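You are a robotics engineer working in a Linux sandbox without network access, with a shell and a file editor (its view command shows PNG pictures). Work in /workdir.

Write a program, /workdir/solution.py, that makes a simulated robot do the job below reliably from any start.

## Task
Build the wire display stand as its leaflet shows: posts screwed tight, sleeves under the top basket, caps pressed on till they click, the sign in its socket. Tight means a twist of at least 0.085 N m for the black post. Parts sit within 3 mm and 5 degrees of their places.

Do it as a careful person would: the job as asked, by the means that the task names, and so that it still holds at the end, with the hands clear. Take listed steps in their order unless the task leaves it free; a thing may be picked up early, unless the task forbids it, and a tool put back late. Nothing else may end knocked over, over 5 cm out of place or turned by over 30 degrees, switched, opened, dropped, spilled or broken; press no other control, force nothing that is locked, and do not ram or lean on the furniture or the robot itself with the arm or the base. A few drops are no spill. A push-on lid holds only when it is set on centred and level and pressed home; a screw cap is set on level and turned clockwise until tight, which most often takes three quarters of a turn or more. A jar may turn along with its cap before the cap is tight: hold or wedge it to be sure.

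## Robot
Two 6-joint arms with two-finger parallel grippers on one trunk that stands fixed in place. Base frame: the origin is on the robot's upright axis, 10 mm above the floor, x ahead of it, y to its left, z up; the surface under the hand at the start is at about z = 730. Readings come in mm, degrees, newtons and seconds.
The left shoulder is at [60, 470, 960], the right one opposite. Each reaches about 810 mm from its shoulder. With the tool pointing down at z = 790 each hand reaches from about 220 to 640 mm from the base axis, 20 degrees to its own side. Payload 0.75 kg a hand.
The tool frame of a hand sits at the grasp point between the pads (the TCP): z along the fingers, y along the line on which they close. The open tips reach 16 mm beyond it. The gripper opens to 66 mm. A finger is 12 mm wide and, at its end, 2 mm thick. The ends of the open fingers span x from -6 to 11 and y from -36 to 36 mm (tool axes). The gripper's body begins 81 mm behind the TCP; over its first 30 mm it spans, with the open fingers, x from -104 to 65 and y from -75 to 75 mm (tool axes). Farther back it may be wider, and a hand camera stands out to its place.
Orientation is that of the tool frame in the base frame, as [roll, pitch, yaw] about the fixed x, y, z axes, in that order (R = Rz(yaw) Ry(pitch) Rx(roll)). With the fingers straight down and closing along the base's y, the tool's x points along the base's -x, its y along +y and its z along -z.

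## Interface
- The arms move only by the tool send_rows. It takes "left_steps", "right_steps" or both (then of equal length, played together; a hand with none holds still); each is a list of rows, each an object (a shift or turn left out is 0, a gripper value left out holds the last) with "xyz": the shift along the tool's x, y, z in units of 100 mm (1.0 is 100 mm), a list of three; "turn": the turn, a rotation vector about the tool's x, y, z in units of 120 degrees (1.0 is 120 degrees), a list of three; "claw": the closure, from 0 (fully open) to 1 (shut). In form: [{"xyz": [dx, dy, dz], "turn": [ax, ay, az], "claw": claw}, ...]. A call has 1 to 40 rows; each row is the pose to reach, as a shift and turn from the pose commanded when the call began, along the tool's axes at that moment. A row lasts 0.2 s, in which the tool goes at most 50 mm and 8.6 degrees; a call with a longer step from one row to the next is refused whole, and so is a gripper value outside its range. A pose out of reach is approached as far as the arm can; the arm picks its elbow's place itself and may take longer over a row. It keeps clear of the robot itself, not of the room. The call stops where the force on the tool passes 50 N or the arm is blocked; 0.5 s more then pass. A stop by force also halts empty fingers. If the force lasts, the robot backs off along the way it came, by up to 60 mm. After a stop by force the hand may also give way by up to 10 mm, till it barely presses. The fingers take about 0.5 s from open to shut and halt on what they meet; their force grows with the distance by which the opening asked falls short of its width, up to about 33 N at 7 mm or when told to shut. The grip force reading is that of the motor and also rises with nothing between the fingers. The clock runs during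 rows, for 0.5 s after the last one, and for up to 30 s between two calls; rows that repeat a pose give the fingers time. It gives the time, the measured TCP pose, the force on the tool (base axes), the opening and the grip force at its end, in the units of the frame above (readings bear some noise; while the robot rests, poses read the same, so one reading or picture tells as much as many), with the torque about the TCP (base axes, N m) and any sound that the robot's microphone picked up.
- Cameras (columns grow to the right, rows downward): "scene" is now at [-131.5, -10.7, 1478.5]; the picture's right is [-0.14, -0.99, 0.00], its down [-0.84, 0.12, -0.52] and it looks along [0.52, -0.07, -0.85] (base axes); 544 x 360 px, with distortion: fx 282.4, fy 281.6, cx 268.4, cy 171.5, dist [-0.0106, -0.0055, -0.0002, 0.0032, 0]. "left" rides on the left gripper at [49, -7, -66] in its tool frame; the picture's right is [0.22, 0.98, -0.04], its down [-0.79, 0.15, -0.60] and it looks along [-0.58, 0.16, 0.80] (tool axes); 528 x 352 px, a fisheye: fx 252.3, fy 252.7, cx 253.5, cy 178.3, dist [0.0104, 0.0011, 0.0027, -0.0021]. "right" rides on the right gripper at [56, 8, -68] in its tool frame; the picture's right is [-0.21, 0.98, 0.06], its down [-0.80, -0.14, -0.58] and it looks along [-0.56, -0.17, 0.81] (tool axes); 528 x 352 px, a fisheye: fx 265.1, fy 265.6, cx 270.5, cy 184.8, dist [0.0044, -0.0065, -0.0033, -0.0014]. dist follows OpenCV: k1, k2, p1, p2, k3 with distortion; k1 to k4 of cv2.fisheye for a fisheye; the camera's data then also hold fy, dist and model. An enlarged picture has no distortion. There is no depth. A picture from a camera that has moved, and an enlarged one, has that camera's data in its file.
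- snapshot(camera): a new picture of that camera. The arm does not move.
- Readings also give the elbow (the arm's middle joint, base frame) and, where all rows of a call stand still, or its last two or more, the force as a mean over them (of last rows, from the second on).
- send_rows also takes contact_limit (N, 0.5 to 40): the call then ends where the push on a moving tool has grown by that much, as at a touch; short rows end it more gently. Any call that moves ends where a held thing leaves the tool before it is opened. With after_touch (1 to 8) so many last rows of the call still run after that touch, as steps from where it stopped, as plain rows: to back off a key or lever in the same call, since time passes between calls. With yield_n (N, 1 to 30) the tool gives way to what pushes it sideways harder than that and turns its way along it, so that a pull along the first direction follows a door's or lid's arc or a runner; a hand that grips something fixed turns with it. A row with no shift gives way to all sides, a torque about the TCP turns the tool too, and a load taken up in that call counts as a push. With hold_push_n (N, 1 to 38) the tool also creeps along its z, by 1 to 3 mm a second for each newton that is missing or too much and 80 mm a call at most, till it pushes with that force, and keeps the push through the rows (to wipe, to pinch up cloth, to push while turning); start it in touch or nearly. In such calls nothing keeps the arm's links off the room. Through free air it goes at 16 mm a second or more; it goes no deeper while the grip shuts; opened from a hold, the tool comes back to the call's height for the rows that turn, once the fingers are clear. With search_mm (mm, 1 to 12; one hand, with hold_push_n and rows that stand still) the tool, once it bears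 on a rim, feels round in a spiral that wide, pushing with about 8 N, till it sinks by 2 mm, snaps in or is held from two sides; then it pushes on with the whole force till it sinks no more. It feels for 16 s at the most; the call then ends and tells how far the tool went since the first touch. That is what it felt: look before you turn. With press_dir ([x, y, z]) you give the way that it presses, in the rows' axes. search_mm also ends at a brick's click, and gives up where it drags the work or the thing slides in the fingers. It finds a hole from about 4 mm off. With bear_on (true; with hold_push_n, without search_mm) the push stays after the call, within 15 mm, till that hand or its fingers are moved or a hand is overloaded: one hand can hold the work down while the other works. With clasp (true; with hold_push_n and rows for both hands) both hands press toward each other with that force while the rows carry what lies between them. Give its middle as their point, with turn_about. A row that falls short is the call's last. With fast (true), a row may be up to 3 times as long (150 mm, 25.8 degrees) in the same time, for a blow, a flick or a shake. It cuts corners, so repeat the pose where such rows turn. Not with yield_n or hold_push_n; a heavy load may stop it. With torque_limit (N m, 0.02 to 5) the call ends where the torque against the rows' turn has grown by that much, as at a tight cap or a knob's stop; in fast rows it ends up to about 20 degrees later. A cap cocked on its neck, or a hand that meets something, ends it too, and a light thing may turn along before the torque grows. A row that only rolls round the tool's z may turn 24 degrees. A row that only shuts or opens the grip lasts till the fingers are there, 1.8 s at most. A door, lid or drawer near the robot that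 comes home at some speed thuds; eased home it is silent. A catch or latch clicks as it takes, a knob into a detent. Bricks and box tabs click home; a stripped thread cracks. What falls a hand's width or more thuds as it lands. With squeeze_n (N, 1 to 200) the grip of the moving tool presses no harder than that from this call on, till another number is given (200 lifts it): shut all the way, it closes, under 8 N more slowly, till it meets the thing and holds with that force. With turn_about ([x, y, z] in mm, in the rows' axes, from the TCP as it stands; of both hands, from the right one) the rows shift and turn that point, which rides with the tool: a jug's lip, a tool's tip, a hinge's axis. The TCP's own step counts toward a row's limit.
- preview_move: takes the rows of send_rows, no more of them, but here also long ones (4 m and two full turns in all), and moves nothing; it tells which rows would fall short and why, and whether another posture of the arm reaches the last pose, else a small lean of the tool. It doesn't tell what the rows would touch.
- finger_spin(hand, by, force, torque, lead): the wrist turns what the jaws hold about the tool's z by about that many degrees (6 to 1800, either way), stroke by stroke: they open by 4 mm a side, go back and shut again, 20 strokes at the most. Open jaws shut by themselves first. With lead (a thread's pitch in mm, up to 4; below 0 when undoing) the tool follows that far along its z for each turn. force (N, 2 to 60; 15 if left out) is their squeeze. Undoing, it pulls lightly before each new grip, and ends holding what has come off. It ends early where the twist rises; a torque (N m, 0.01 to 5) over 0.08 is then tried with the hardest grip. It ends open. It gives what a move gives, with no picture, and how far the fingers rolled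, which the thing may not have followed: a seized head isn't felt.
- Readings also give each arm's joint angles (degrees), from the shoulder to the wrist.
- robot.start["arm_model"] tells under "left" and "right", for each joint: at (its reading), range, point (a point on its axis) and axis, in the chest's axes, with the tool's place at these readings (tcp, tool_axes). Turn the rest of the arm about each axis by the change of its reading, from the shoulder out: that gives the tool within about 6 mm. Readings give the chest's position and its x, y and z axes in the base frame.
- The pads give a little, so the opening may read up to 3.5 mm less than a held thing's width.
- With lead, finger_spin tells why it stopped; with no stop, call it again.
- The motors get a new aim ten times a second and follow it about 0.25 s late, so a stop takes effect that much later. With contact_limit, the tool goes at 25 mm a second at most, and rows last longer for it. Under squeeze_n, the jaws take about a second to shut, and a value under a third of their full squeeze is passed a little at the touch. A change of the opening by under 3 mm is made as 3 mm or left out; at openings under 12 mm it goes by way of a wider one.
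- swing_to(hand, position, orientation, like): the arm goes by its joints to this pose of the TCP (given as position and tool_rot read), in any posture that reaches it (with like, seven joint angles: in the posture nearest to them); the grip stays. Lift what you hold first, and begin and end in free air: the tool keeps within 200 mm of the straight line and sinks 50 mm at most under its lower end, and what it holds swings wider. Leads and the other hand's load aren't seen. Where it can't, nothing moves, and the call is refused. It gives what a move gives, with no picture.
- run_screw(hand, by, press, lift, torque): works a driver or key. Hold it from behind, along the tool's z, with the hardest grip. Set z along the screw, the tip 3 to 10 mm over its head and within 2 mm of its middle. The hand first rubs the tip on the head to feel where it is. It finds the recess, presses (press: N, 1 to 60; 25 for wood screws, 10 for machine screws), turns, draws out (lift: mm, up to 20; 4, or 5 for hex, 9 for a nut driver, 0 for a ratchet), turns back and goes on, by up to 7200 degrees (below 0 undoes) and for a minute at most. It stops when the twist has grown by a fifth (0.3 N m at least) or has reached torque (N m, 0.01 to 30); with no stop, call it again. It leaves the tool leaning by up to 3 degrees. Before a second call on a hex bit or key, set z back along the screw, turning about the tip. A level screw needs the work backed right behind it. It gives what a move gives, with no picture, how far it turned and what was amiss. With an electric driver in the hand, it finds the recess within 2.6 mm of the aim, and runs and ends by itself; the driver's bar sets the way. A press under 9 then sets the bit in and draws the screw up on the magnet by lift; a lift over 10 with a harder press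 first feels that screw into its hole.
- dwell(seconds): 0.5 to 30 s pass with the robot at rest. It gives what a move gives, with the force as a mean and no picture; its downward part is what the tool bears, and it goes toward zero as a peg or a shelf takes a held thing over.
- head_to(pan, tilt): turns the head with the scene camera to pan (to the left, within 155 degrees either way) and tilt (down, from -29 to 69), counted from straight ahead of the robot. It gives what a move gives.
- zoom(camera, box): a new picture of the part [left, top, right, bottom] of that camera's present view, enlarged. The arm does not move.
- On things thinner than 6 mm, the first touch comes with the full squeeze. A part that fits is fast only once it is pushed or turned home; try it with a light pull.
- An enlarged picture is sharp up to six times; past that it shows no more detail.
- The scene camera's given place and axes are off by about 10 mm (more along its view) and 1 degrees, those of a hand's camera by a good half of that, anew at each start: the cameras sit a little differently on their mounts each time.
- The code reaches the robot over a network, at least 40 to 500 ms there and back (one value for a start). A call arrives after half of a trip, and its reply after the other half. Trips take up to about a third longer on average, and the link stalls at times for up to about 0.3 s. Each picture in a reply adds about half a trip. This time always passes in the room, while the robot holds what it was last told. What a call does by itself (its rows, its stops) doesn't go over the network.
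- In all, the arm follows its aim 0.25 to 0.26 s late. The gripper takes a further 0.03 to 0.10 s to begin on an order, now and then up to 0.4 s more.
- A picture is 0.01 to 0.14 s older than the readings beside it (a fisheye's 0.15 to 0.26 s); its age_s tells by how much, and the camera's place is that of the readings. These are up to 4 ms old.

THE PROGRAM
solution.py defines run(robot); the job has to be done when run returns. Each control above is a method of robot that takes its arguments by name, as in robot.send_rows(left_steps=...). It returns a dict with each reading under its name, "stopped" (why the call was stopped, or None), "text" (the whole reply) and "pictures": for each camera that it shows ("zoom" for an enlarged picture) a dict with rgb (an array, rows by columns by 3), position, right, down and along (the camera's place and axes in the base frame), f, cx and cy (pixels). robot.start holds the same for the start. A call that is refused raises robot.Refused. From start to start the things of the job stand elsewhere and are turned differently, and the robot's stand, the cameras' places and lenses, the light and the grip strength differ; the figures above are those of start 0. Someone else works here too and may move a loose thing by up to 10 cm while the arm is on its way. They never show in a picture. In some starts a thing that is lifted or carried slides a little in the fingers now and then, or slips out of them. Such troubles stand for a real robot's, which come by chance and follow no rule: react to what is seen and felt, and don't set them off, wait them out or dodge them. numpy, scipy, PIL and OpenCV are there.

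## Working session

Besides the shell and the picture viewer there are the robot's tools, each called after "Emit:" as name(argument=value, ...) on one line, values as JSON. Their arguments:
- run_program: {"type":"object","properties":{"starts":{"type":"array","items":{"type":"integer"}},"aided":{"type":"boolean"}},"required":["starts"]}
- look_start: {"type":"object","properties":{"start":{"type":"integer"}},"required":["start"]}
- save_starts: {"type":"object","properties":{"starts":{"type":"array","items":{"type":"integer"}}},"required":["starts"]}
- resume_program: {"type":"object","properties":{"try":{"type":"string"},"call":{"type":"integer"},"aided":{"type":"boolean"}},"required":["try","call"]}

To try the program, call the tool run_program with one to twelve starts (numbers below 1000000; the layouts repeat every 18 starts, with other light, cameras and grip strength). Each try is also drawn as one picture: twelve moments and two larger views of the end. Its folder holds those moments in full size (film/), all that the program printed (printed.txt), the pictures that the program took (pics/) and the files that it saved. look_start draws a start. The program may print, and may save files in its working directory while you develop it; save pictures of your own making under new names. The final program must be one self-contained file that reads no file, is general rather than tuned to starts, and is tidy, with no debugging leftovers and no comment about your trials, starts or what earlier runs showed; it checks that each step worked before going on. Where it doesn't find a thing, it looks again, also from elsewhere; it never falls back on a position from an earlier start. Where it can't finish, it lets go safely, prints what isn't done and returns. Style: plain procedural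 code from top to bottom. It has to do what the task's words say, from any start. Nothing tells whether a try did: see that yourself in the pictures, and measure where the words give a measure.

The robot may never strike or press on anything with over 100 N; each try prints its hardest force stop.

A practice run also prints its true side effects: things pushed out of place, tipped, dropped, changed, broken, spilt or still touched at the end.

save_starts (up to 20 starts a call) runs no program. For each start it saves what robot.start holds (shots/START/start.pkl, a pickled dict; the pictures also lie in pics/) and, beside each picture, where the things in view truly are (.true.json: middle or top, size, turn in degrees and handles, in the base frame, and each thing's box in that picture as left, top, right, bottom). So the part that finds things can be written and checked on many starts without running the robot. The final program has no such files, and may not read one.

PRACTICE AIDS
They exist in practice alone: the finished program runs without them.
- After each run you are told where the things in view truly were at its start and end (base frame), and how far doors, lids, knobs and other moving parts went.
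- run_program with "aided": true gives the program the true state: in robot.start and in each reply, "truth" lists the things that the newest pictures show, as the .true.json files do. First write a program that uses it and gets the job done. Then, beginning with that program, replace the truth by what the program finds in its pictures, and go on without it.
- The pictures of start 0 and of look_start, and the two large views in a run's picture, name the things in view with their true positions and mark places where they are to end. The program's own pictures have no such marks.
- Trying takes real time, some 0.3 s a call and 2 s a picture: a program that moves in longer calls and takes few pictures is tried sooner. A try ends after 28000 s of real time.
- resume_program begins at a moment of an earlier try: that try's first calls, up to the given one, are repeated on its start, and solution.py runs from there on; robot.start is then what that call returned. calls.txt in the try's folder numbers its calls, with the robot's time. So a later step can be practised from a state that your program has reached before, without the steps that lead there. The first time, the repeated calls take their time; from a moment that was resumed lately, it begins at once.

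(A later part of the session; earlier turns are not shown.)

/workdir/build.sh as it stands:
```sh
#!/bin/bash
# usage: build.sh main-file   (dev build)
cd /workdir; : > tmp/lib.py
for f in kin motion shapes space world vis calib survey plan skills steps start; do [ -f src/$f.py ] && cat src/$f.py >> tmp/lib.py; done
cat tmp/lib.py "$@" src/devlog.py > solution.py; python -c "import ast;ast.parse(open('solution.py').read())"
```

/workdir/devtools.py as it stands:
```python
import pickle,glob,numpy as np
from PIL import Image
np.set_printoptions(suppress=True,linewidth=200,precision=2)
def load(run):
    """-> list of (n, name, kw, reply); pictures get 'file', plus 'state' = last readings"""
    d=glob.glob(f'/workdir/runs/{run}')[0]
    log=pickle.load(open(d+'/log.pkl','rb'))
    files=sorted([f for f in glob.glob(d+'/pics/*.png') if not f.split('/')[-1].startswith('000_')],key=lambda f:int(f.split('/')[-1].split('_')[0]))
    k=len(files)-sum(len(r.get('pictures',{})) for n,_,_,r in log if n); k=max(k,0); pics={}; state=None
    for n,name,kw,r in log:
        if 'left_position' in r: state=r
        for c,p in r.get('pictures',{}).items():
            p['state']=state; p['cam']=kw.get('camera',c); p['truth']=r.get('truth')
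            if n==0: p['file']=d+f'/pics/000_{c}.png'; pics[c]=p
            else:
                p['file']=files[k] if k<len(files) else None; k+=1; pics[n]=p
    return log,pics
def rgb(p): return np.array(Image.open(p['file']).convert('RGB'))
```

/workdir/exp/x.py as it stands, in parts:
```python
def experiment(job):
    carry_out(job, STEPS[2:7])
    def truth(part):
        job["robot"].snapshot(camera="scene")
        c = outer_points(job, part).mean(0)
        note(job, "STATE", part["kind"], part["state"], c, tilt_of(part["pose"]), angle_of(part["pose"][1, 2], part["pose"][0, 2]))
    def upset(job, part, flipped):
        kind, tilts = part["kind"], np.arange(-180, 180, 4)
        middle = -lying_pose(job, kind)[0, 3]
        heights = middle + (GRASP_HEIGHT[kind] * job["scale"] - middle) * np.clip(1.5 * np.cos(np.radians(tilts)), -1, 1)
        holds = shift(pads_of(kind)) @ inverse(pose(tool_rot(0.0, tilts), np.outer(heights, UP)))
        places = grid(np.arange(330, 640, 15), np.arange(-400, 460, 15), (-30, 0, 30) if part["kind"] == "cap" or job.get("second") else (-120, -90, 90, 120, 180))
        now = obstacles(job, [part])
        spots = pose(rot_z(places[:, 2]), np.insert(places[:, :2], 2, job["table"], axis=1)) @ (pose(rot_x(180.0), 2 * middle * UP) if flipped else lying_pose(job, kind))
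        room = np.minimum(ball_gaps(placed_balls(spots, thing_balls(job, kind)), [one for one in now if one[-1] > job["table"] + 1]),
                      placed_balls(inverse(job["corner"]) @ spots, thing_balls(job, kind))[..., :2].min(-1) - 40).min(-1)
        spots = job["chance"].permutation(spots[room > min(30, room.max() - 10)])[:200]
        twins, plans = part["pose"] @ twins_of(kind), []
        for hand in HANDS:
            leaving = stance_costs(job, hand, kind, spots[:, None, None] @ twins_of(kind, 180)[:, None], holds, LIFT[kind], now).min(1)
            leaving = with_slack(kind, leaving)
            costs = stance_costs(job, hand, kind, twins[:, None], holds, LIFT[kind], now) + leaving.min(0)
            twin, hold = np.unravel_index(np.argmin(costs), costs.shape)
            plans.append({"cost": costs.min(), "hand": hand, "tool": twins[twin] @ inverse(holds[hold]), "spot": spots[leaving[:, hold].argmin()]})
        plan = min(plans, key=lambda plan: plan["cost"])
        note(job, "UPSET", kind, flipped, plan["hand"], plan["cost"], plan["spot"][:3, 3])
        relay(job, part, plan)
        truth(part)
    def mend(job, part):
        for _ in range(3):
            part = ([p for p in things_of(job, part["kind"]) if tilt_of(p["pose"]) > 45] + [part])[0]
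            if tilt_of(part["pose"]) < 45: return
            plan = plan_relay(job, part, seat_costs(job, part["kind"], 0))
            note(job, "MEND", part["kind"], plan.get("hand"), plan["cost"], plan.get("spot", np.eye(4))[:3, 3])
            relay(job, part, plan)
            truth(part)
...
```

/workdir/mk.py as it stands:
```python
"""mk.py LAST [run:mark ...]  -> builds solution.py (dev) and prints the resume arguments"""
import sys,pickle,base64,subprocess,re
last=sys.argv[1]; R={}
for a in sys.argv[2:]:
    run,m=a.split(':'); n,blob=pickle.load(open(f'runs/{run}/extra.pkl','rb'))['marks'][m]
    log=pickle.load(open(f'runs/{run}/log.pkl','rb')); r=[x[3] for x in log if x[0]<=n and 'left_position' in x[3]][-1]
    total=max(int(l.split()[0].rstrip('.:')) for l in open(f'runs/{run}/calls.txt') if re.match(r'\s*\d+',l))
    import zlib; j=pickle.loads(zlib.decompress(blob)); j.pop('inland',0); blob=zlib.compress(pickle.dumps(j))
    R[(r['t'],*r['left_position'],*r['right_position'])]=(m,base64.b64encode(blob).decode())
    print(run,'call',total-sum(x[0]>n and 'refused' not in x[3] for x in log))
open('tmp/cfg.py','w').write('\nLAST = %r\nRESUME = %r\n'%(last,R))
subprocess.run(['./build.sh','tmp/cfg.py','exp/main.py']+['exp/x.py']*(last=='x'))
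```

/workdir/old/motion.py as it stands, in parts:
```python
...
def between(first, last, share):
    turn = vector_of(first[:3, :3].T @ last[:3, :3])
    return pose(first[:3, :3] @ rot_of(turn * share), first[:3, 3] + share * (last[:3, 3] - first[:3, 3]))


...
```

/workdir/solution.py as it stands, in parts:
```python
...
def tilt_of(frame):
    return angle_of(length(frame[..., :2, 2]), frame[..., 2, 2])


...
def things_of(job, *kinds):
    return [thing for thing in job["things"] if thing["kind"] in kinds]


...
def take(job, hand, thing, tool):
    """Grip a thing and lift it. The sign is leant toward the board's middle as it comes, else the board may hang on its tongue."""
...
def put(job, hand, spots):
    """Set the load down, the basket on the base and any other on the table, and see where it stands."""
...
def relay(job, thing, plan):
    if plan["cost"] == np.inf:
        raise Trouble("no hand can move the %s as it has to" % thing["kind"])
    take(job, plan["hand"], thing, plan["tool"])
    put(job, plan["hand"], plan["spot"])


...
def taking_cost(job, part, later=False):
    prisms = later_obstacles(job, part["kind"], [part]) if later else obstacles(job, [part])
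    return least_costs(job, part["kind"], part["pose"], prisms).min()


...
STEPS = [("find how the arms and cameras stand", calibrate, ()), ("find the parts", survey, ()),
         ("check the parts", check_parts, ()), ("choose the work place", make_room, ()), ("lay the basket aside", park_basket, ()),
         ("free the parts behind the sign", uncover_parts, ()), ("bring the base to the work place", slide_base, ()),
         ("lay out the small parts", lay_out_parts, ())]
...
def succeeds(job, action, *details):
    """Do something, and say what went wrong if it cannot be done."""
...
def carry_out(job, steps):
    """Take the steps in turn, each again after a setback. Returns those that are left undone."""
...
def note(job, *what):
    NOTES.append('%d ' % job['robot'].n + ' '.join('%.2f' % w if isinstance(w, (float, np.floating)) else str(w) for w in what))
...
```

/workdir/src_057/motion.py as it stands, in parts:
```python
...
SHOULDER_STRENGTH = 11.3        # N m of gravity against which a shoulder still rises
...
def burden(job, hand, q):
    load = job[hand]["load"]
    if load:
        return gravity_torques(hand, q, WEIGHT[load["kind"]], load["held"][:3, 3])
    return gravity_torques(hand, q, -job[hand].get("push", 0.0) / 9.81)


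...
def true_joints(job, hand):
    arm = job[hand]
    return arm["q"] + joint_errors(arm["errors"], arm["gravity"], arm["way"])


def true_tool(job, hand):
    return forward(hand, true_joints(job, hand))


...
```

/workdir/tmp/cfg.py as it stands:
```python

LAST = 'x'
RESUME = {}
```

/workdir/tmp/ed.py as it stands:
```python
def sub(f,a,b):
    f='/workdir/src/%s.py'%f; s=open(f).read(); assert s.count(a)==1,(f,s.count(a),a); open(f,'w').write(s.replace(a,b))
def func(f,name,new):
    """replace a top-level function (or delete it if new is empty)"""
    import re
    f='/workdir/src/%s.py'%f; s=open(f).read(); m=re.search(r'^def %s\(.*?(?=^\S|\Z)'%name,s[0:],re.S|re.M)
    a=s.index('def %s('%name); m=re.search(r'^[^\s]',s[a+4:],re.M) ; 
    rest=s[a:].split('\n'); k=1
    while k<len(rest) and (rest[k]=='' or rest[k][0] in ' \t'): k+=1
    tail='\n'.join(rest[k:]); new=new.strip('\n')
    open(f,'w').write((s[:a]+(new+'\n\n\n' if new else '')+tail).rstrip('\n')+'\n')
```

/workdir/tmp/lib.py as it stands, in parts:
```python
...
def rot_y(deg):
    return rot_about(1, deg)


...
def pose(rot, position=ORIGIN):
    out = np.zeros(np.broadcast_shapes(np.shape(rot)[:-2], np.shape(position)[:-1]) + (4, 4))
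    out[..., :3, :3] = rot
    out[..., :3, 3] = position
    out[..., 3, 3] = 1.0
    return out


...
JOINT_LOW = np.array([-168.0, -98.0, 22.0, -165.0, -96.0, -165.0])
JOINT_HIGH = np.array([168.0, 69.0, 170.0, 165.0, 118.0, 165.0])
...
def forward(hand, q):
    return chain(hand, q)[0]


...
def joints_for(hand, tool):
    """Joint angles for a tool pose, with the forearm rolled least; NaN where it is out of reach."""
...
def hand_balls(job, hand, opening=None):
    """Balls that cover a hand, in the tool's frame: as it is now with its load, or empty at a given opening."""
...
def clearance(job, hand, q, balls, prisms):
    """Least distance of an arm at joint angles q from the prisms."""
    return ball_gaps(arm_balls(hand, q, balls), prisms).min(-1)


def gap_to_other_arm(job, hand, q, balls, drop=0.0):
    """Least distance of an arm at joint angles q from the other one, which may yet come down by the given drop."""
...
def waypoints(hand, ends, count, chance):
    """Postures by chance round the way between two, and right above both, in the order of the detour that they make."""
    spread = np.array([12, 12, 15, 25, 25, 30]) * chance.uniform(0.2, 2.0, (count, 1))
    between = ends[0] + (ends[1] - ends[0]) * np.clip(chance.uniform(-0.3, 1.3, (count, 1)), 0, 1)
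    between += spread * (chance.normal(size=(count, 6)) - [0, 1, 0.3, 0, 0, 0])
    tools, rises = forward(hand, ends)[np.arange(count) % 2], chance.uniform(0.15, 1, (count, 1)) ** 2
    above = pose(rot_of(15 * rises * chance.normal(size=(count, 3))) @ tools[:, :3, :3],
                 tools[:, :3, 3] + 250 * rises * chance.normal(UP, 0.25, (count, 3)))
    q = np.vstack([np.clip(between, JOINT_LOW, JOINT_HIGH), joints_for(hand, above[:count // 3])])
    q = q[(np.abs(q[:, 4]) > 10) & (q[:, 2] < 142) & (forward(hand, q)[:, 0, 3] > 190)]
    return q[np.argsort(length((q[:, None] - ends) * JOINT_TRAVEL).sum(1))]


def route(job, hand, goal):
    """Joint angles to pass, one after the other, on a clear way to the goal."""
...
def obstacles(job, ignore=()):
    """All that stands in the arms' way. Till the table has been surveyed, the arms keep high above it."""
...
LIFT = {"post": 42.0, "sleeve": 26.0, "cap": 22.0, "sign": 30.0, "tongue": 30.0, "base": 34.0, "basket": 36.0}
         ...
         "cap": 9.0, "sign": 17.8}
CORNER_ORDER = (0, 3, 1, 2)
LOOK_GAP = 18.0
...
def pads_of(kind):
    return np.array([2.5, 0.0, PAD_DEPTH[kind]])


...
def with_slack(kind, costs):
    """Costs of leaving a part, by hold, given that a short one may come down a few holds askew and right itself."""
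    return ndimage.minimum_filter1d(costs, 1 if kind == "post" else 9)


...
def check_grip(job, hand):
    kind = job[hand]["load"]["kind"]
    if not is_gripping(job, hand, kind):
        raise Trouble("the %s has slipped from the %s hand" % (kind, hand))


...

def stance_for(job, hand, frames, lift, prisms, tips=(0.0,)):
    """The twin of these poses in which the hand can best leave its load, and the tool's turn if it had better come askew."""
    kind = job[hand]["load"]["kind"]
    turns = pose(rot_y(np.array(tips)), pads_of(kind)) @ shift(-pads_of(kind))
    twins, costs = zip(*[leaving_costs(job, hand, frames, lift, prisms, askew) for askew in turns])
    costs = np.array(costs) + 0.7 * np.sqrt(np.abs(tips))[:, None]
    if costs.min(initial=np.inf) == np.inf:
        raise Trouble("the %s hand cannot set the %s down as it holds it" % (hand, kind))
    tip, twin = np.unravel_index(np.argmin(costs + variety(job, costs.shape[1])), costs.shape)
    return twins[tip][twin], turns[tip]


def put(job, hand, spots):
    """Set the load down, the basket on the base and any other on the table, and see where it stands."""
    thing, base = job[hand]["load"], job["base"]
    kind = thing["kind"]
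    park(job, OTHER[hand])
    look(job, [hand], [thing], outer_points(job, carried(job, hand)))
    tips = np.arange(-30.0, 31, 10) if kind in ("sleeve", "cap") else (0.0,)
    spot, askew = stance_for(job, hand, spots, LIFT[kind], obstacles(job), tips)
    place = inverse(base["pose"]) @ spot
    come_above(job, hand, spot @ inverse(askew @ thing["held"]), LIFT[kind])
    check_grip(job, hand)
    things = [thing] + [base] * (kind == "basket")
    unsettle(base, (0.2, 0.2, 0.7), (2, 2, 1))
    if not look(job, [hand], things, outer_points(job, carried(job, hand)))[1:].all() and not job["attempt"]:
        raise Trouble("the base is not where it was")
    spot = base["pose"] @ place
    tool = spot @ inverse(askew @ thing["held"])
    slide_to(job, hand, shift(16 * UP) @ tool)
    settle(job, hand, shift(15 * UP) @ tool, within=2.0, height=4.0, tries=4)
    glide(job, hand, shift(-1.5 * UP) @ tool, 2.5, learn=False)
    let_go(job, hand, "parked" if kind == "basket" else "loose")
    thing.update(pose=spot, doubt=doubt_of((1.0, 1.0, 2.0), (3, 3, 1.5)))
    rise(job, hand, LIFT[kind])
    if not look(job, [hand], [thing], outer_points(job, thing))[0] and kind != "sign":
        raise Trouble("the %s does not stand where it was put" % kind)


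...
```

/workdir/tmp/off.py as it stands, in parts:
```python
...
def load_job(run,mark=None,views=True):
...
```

```bash
cd /workdir && for s in 200 201 202 206; do echo == $s; sed -n '/MARK base/,$p' runs/059_start$s/notes.txt | grep -E 'UPSET|MEND|STATE|TROUBLE|grip|identify' | sed 's/identify \([a-z]*\) \[[^]]*\]/identify \1/; s/<run_path>.Trouble//' | cut -c1-170 ; done; grep -B3 -A3 'clear way' runs/059_start201/notes.txt | grep -v '  fit' | cut -c1-200
```

```text
== 200
398 UPSET cap False left inf [607.1   95.   746.07]
398 TROUBLE upset > relay : no hand can move the cap as it has to
410 UPSET sleeve False left 5.68 [420.   382.16 749.43]
419 grip left sleeve 20.50 [-0.74 -0.   -0.65]
436 STATE sleeve loose [420.25 394.8  747.92] 98.33 90.33
444 identify sleeve [420.11 383.62 749.6 ] 99.36
445 STATE sleeve loose [419.96 395.12 747.95] 97.81 90.29
445 MEND sleeve left 4.94 [388.  398.  735.4]
456 grip left sleeve 20.20 [0.42 0.   0.27]
470 STATE sleeve loose [383.86 399.48 746.43] 0.10 -5.07
470 UPSET sleeve False left inf [603.88 251.42 749.43]
470 TROUBLE upset > relay : no hand can move the sleeve as it has to
489 identify sleeve [383.48 399.69 736.02] 0.22
== 201
338 UPSET cap False left 2.87 [397.4  245.   749.73]
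348 grip left cap 19.90 [0.77 0.   0.38]
363 TROUBLE upset > relay > put : the cap does not stand where it was put
384 identify cap [404.93 244.53 742.07] 0.03
448 identify cap [495.42 226.7  755.22] 176.90
448 MEND cap left 10.69 [551.2  193.41 749.73]
459 grip left cap 20.20 [-0.33 -0.   -0.4 ]
472 STATE cap loose [558.36 201.33 758.57] 89.85 60.08
472 MEND cap left 4.94 [626.   132.   739.46]
480 TROUBLE mend > relay > take > take_hold > close_in : the cap is not where it was
501 identify cap [562.02 209.31 756.04] 177.16
501 MEND cap left 10.11 [551.2  253.41 749.73]
511 grip left cap 19.90 [ 0.44 -0.   -0.26]
525 STATE cap loose [557.97 260.29 756.14] 89.86 60.15
525 MEND cap left 4.51 [626.   132.   739.46]
533 TROUBLE mend > relay > take > take_hold > close_in : the cap is not where it was
554 identify cap [562.13 267.51 755.57] 177.04
554 MEND cap left 10.04 [551.2  253.41 749.73]
565 grip left cap 19.00 [-0.19 -0.    1.02]
580 TROUBLE mend > relay > put : the cap does not stand where it was put
580 UPSET sleeve False right 5.86 [621.18 -29.3  752.96]
594 grip right sleeve 19.00 [ 0.    0.   -0.58]
611 STATE sleeve loose [620.76 -39.28 750.92] 97.70 -121.63
618 identify sleeve [626.5  -27.77 751.33] 97.13
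619 STATE sleeve loose [621.61 -37.83 749.46] 97.10 -121.75
619 MEND sleeve right 6.08 [ 360.   -162.    743.46]
629 grip right sleeve 18.60 [ 0.11  0.   -0.16]
644 STATE sleeve loose [ 363.42 -158.36  754.36] 0.55 -4.32
644 UPSET sleeve False left 4.18 [454.3  238.82 752.96]
660 grip left sleeve 19.30 [-1.29 -0.   -0.48]
675 STATE sleeve loose [466.06 244.27 751.66] 98.33 29.89
675 UPSET sleeve True left 3.90 [375.   425.   764.17]
686 grip left sleeve 23.50 [-0.25  0.   -0.47]
703 STATE sleeve loose [373.31 424.79 752.27] 179.66 106.26
711 identify sleeve [377.72 424.38 765.13] 178.33
712 STATE sleeve loose [376.12 424.33 753.06] 178.83 110.81
712 MEND sleeve left 10.46 [454.3  238.82 752.96]
722 grip left sleeve 23.90 [0.23 0.   0.66]
742 STATE sleeve loose [461.27 244.38 751.75] 99.63 29.82
742 MEND sleeve left 5.60 [654.   202.   739.46]
752 grip left sleeve 19.40 [ 0.05 -0.    1.34]
767 STATE sleeve loose [652.57 204.05 750.04] 0.14 -111.60
== 202
243 UPSET cap False left inf [622.35 -70.   739.54]
243 TROUBLE upset > relay : no hand can move the cap as it has to
255 UPSET sleeve False right 3.94 [591.22 -29.23 742.79]
267 grip right sleeve 19.40 [-0.37  0.   -0.02]
281 STATE sleeve loose [586.26 -38.2  741.22] 97.72 -118.90
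288 identify sleeve [591.86 -28.03 742.73] 97.33
289 STATE sleeve loose [586.93 -38.36 740.73] 97.23 -118.88
289 MEND sleeve right 4.65 [ 388.   -190.    733.21]
298 grip right sleeve 19.00 [ 0.24 -0.    0.4 ]
312 STATE sleeve loose [ 392.32 -186.92  744.18] 0.22 164.22
312 UPSET sleeve False left inf [619.23 133.78 742.79]
312 TROUBLE upset > relay : no hand can move the sleeve as it has to
335 identify sleeve [ 393.6  -186.66  733.44] 0.03
== 206
436 UPSET cap False right 3.21 [ 428.4  -186.19  752.35]
445 grip right cap 19.50 [ 0.25  0.   -0.08]
457 TROUBLE upset > relay > put : the cap does not stand where it was put
477 identify cap [ 435.   -190.    744.74] 0.00
541 identify cap [ 465.18 -204.01  758.46] 177.25
541 MEND cap right 14.65 [ 427.62 -205.    752.35]
553 grip right cap 19.80 [0.61 0.   0.91]
565 TROUBLE mend > relay > put : the cap does not stand where it was put
586 identify cap [ 403.18 -204.52  758.28] 176.60
586 MEND cap right 12.24 [ 483.81 -213.4   752.35]
596 grip right cap 19.80 [ 0.12 -0.    1.25]
610 STATE cap loose [ 475.8  -227.55  759.34] 88.13 -126.23
610 MEND cap right 4.44 [ 430.   -302.    746.07]
619 TROUBLE mend > relay > take > take_hold > close_in : the cap is not where it was
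640 identify cap [ 471.12 -232.96  758.98] 177.33
640 MEND cap right 11.23 [ 441.6  -201.19  752.35]
650 grip right cap 20.20 [-1.1  -0.    0.39]
664 STATE cap loose [ 435.31 -201.48  752.1 ] 89.94 -149.98
664 MEND cap right 3.66 [ 430.   -302.    746.07]
674 TROUBLE mend > relay > take > take_hold > close_in : the cap is not where it was
674 UPSET sleeve False right 4.12 [ 636.19 -119.28  755.59]
686 grip right sleeve 19.50 [ 0.28 -0.   -1.03]
701 STATE sleeve loose [ 631.73 -126.66  755.31] 98.50 -119.26
708 identify sleeve [ 638.33 -116.13  755.19] 97.14
709 STATE sleeve loose [ 632.63 -125.91  753.68] 97.02 -119.36
709 MEND sleeve right 3.91 [ 416.   -316.    746.07]
720 grip right sleeve 18.90 [ 0.34 -0.   -0.28]
735 STATE sleeve loose [ 419.5  -313.32  757.09] 0.35 140.65
735 UPSET sleeve False left inf [454.28 268.81 755.59]
735 TROUBLE upset > relay : no hand can move the sleeve as it has to
755 identify sleeve [ 420.06 -312.69  747.48] 0.40
99 cal right 10 17 [0.14 0.7  0.1  0.51 0.46 0.58] [ 0.23  0.48  0.57 -0.8   0.16 -0.98]
99 MARK cal
120 MARK route-120
120 TROUBLE survey > look_over > park > travel > route <run_path>.Trouble: the right arm finds no clear way
145 MARK route-145
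145 TROUBLE survey > look_over > park > travel > route <run_path>.Trouble: the right arm finds no clear way
190 found sign [0.55, 0.18, 0.15, 0.14] [0.99 0.   0.03 0.  ]
190 found post [0.68, 0.68, 0.65, 0.63] [0.69 0.68 0.68 0.68]
190 found sleeve [0.74, 0.74, 0.58, 0.55, 0.3] [0.84 0.78 0.87 0.91 0.  ]
```

```bash
cd /workdir/tmp && cat > e1.py <<'EOF'
from ed import *
sub('plan','''ndimage.minimum_filter1d(costs, 1 if kind == "post" else 9)''','''ndimage.minimum_filter1d(costs, 1 + SLACK.get(kind, 0) // 2)''')
sub('plan','''may come down a few holds askew and right itself''','''may come down a little askew''')
sub('plan','''CORNER_ORDER = ''','''SLACK = {"sleeve": 16, "cap": 4}     # degrees by which a part may be set down askew, and right itself
CORNER_ORDER = ''')
sub('skills','''    tips = np.arange(-30.0, 31, 10) if kind in ("sleeve", "cap") else (0.0,)
    spot, askew = stance_for(job, hand, spots, LIFT[kind], obstacles(job), tips)
''','''    spot, askew = stance_for(job, hand, spots, LIFT[kind], obstacles(job), SLACK.get(kind, 0))
''')
sub('skills','''prisms, tips=(0.0,)):''','''prisms, slack=0):''')
sub('skills','''    kind = job[hand]["load"]["kind"]
    turns = pose(rot_y(np.array(tips)), pads_of(kind))''','''    kind, tips = job[hand]["load"]["kind"], np.linspace(-1, 1, 7) * (slack + 10) if slack else np.zeros(1)
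    turns = pose(rot_y(tips), pads_of(kind))''')
sub('skills','''0.7 * np.sqrt(np.abs(tips))[:, None]''','''7 * np.sqrt(np.abs(tips) / (slack + 10))[:, None]''')
EOF
python e1.py; cd ..; ./build.sh; sed -n '/^def look_over/,/^def places_to_see/p;/^def survey/,$p' src/survey.py; sed -n '/^def park/,/^def variety/p' src/calib.py; sed -n '/^def swing(/,/^def set_grip/p' src/motion.py; cd tmp; cat > w1.py <<'EOF'
from off import *
for m in ('route-120','route-145'):
    job=load_job('059_start201',m,False); hand,goal=job['goal']
    q=true_joints(job,hand); print(m,hand,q,goal,job['surveyed'],job['table'])
    print(forward(hand,q)[:3,3],forward(hand,goal)[:3,3], true_tool(job,'left')[:3,3])
    b=hand_balls(job,hand); P=obstacles(job)
    for qq in (q,goal):
        print([round(float(clearance(job,hand,qq,b,[p]))) for p in P][:14], gap_to_other_arm(job,hand,qq,b), burden(job,hand,qq)[1], SHOULDER_STRENGTH)
    for qq in np.linspace(q,goal,12): print(np.argmin([clearance(job,hand,qq,b,[p]) for p in P]),clearance(job,hand,qq,b,P), forward(hand,qq)[:3,3],burden(job,hand,qq)[1])
EOF
python w1.py
```

```text
def look_over(job, places, cameras):
    """Take a whole picture of each place on the table, with the nearer hand and from a new side."""
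    views = []
    for hand in ("right", "left"):
        park(job, OTHER[hand])
        set_grip(job, hand, FULL_OPENING)
        for place in places:
            if (place[1] > job["middle"]) == (hand == "left"):
                cameras.append(face(job, hand, np.append(place, job["table"]), avoid=cameras[len(views)::len(places)]))
                views.append(take_picture(job, hand))
    return views


def places_to_see(job):
def survey(job):
    """Find all the parts, and the side of the basket on which its socket sits."""
    job["middle"] = job["base"]["pose"][1, 3]
    views, cameras = [locate_camera(job, pic) for pic in job["views"]], []
    map_table(job, views)
    places = places_to_see(job)
    for _ in range(3):
        views += look_over(job, places, cameras)
        map_table(job, views)
        read_views(job, views, {})
        if not in_state(job["things"], "lost") and any(fixture is job.get("board") for fixture in job["fixtures"]):
            break
    else:
        raise Trouble("not all the parts are to be seen")
    sides = job["basket"]["pose"] @ pose(rot_z(np.array([0.0, 180.0])))
    dark = blurred(plan_view(job, views, 20)[..., DARK], 4)
    darkness = on_plan(dark, apply(sides, (SOCKET + grid((-8, 0, 8), (2,), (0,))) * job["scale"])).mean(-1)
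    note(job, "socket", darkness)  #dev
    job["basket"]["pose"] = sides[np.argmax(darkness)]
    job.update(surveyed=True, begun=True, views=[])
def park(job, hand):
    """Draw an arm back from the table, rolling the hand if its load needs the room."""
    now = true_joints(job, hand)
    if np.abs(now - PARKED)[:5].max() > 8:
        q = PARKED + np.outer(np.arange(-120, 121, 30), np.eye(6)[5])
        room = np.minimum(free_room(job, hand, q, hand_balls(job, hand), obstacles(job)), 60)
        ahead = arm_balls(hand, q, hand_balls(job, hand))[..., 0].max(-1) * bool(job[hand]["load"])
        travel(job, hand, q[np.argmax(room - np.abs(q[:, 5]) / 10 - ahead / 10)])


def viewpoints(job, hand, target, distances, rolls=(0,), margin=22.0, ignore=()):
    """Joint angles from which a hand's camera has the target in clear sight, and the camera's places there."""
    heading, tilt, roll, distance = grid(np.arange(-60, 61, 15), np.arange(-20, 61, 10), rolls, distances).T
    rots = tool_rot(bearing(hand, target) + heading, tilt, roll)
    cameras = target - distance[:, None] * (rots @ CLEAR_SIGHT)
    q = joints_for(hand, pose(rots, cameras - rots @ job[hand]["mount"][:3, 3]))
    good = (np.abs(q[:, 4]) > 12) & (q[:, 2] < 142)
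    q, cameras = q[good], cameras[good]
    good = free_room(job, hand, q, hand_balls(job, hand), obstacles(job)) > margin
    if job["surveyed"]:
        sight = target + unit(cameras - target)[:, None] * np.arange(30.0, min(distances), 8.0)[:, None]
        seen = good & (ball_gaps(np.insert(sight, 3, 0.0, axis=-1), obstacles(job, ignore)).min(-1) > 8)
        good = seen if seen.any() else good
    return q[good], cameras[good]


def variety(job, shape):
def swing(job, hand, q, halvings=3):
    """Go by the joints to the true angles q."""
    start = true_joints(job, hand)
    job[hand]["sag"] *= 0.5
    try:
        reply = swing_to_command(job, hand, command_for(job, hand, q, np.sign(np.round(q - start))))
    except job["robot"].Refused as refusal:
        if not halvings:
            raise Trouble("the %s arm cannot swing: %s" % (hand, refusal))
        swing(job, hand, (start + q) / 2, halvings - 1)
        swing(job, hand, q, halvings - 1)
        return
    if reply["stopped"]:
        raise Trouble("the %s arm was stopped on its way: %s" % (hand, reply["stopped"]))


def travel(job, hand, goal):
    """Bring an arm to true joint angles by a clear way; slowly with the basket, or while the shoulder rises under strain."""
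    load = job[hand]["load"]
    for q in route(job, hand, goal):
        start = true_joints(job, hand)
        path = np.linspace(start, q, 3 + int(np.abs((q - start) / [2, 2, 2, 5, 4, 6]).max()))[1:]
        slow = (burden(job, hand, path)[:, 1] > 8.5) & (q[1] < start[1] - 5) | bool(load and load["kind"] == "basket")
        if slow.any() and not follow(job, hand, path[:np.flatnonzero(slow)[-1] + 1]):
            raise Trouble("the %s arm was stopped on its way" % hand)
        swing(job, hand, q)
    rest(job)


def set_grip(job, hand, opening):
route-120 right [28.71 38.12 50.85 12.03 74.96 22.66] [ 30. -30. 130.   0.  55. -30.] False 739.46095611297
[ 555.69 -152.66  977.03] [ 303.71 -329.29 1016.5 ] [ 306.11  334.61 1017.08]
[211, 286, 142, 94, 114, 80, 27, 167, 26, 46, 224, 202, 357, 360] 427.90484619140625 8.457670940629976 11.3
[253, 167, 444, 91, 91, 125, 99, 117, 43, 88, 445, 471, 646, 608] 516.6949462890625 1.7800600675814908 11.3
8 26.490967 [ 555.69 -152.66  977.03] 8.457670940629976
8 7.877075 [ 539.41 -164.74  995.68] 8.006180044810078
8 -10.773071 [ 520.92 -178.12 1011.85] 7.5032261171929555
8 -26.952026 [ 500.48 -192.65 1025.28] 6.954789603378292
8 -37.858154 [ 478.39 -208.17 1035.76] 6.367364385880925
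8 -38.0 [ 454.93 -224.52 1043.11] 5.747882166408326
8 -38.0 [ 430.43 -241.5  1047.2 ] 5.103631798261845
8 -38.0 [ 405.21 -258.95 1047.92] 4.442174506326313
8 -38.0 [ 379.59 -276.65 1045.21] 3.771255978914059
8 -17.150427 [ 353.92 -294.41 1039.05] 3.09871635113138
8 13.59193 [ 328.51 -312.02 1029.46] 2.4323991230537882
8 42.901283 [ 303.71 -329.29 1016.5 ] 1.7800600675814908
route-145 right [28.62 38.16 50.77 12.17 75.01 22.81] [ 30. -30. 130.   0.  55. -30.] False 739.46095611297
[ 556.06 -152.96  977.12] [ 303.71 -329.29 1016.5 ] [ 306.13  334.74 1016.99]
[211, 286, 141, 94, 114, 80, 27, 167, 26, 46, 224, 202, 357, 360] 428.5773620605469 8.46047110604054 11.3
[253, 167, 444, 91, 91, 125, 99, 117, 43, 88, 445, 471, 646, 608] 516.7420654296875 1.7800600675814908 11.3
8 26.491821 [ 556.06 -152.96  977.12] 8.46047110604054
8 7.8620605 [ 539.74 -164.99  995.77] 8.009116477800058
8 -10.719971 [ 521.22 -178.31 1011.93] 7.5061881063265625
8 -26.919922 [ 500.74 -192.79 1025.36] 6.9576744438708324
8 -37.859985 [ 478.61 -208.27 1035.84] 6.370079118243233
8 -38.0 [ 455.12 -224.58 1043.19] 5.750345108345467
8 -38.0 [ 430.58 -241.54 1047.27] 5.10577384690462
8 -38.0 [ 405.32 -258.96 1047.98] 4.443940191632689
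8 -38.0 [ 379.67 -276.65 1045.26] 3.772604253073747
8 -17.235247 [ 353.96 -294.41 1039.09] 3.099621102982637
8 13.55101 [ 328.54 -312.02 1029.48] 2.4328494108182883
8 42.901283 [ 303.71 -329.29 1016.5 ] 1.7800600675814908
```

```bash
cd /workdir/tmp && cat > w1.py <<'EOF'
from off import *
lib.mark=lambda *a:None
class R: n=0
cases=[]
for f in sorted(glob.glob('/workdir/runs/05*/notes.txt')+glob.glob('/workdir/runs/04[5-9]*/notes.txt')):
    ms=[l.split()[-1] for l in open(f) if 'MARK route-' in l]
    if ms: cases.append((f.split('/')[-2],ms[0]))
for run,m in cases:
    job=load_job(run,m,False); hand,goal=job['goal']; job['robot']=R
    out=[]; t=time.time()
    for seed in range(8):
        job['chance']=np.random.default_rng(seed)
        try: r=route(job,hand,goal); out.append(len(r)); last=r
        except Trouble: out.append(0)
    print(run,m,out,'%.1f s'%((time.time()-t)/8), job['corner'][:2,3])
print(last, forward(hand,np.array(last))[:,:3,3])
EOF
timeout 550 python w1.py
```

```text
059_start201 route-120 [7, 3, 5, 3, 3, 3, 2, 2] 1.8 s [ 269.91 -247.74]
[[ 38.21   7.99 110.43   0.34 106.35  18.49]
 [ 30.   -30.   130.     0.    55.   -30.  ]] [[ 235.2  -330.65  964.26]
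 [ 303.71 -329.29 1016.5 ]]
```

```bash
cd /workdir/tmp && sed -i 's/range(8)/range(30)/; s#/8)#/30)#' w1.py && timeout 250 python w1.py | head -1; cat > e1.py <<'EOF'
from ed import *
sub('space','''    q = np.vstack([np.clip(between, JOINT_LOW, JOINT_HIGH), joints_for(hand, above[:count // 3])])
''','''    level = forward(hand, between[:count // 3])
    level[:, 2, 3] = chance.normal(tools[:len(level), 2, 3], 20.0)
    q = np.vstack([np.clip(between, JOINT_LOW, JOINT_HIGH), joints_for(hand, above[:count // 3]), joints_for(hand, level)])
''')
sub('space','''"""Postures by chance round the way between two, and right above both, in the order of the detour that they make."""''','''"""Postures by chance round the way between two, above both and level with them, in the order of their detours."""''')
EOF
python e1.py; ../build.sh; timeout 250 python w1.py | head -1
```

```text
059_start201 route-120 [7, 3, 5, 3, 3, 3, 2, 2, 4, 0, 3, 3, 3, 3, 3, 0, 4, 3, 3, 3, 3, 0, 8, 3, 3, 3, 3, 4, 0, 2] 2.3 s [ 269.91 -247.74]
059_start201 route-120 [3, 4, 2, 4, 2, 3, 2, 4, 3, 4, 4, 4, 3, 4, 3, 4, 3, 4, 2, 3, 3, 2, 4, 3, 3, 3, 3, 3, 4, 2] 0.6 s [ 269.91 -247.74]
```

```bash
cd /workdir && python - <<'EOF'
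s=open('exp/x.py').read()
s=s.replace('STEPS[2:7]','STEPS[2:5]').replace('(-30, 0, 30) if part["kind"] == "cap" or job.get("second") else (-120, -90, 90, 120, 180)','(-30, 0, 30) if part["kind"] == "cap" else (-120, -90, -30, 0, 30, 90, 120)')
s=s[:s.index('    def mend(')]+'''    for kind, flipped in (("cap", True), ("sleeve", False)):
        part = min(things_of(job, kind), key=lambda part: taking_cost(job, part))
        if not (succeeds(job, upset, part, False) and (not flipped or succeeds(job, upset, part, True))):
            succeeds(job, recover); succeeds(job, empty_hands)
    job["troubles"] = 0
    print("-- upset:", [(p["kind"], round(float(tilt_of(p["pose"])))) for p in job["things"] if tilt_of(p["pose"]) > 45])
    note(job, "GO")
    undone = carry_out(job, STEPS[5:])
    succeeds(job, draw_back)
    print("undone: " + undone[0][0] if undone else "DONE", job["unsure"])
'''
open('exp/x.py','w').write(s)
EOF
cd tmp; python - <<'EOF'
from ed import *
sub('steps','''    take(job, plan["hand"], thing, plan["tool"])
    put(''','''    note(job, "relay", thing["kind"], plan["hand"], plan["cost"], tilt_of(thing["pose"]), thing["pose"][:2, 3], tilt_of(plan["spot"]), plan["spot"][:2, 3])  #dev
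    take(job, plan["hand"], thing, plan["tool"])
    put(''')
EOF
cd ..; python mk.py x && cd tmp && python names.py ../solution.py | grep -v 'unused local'
```

```text
unused top: ['_', 'fit_part', 'leaflet']
dups ['run', 'take_picture']
```

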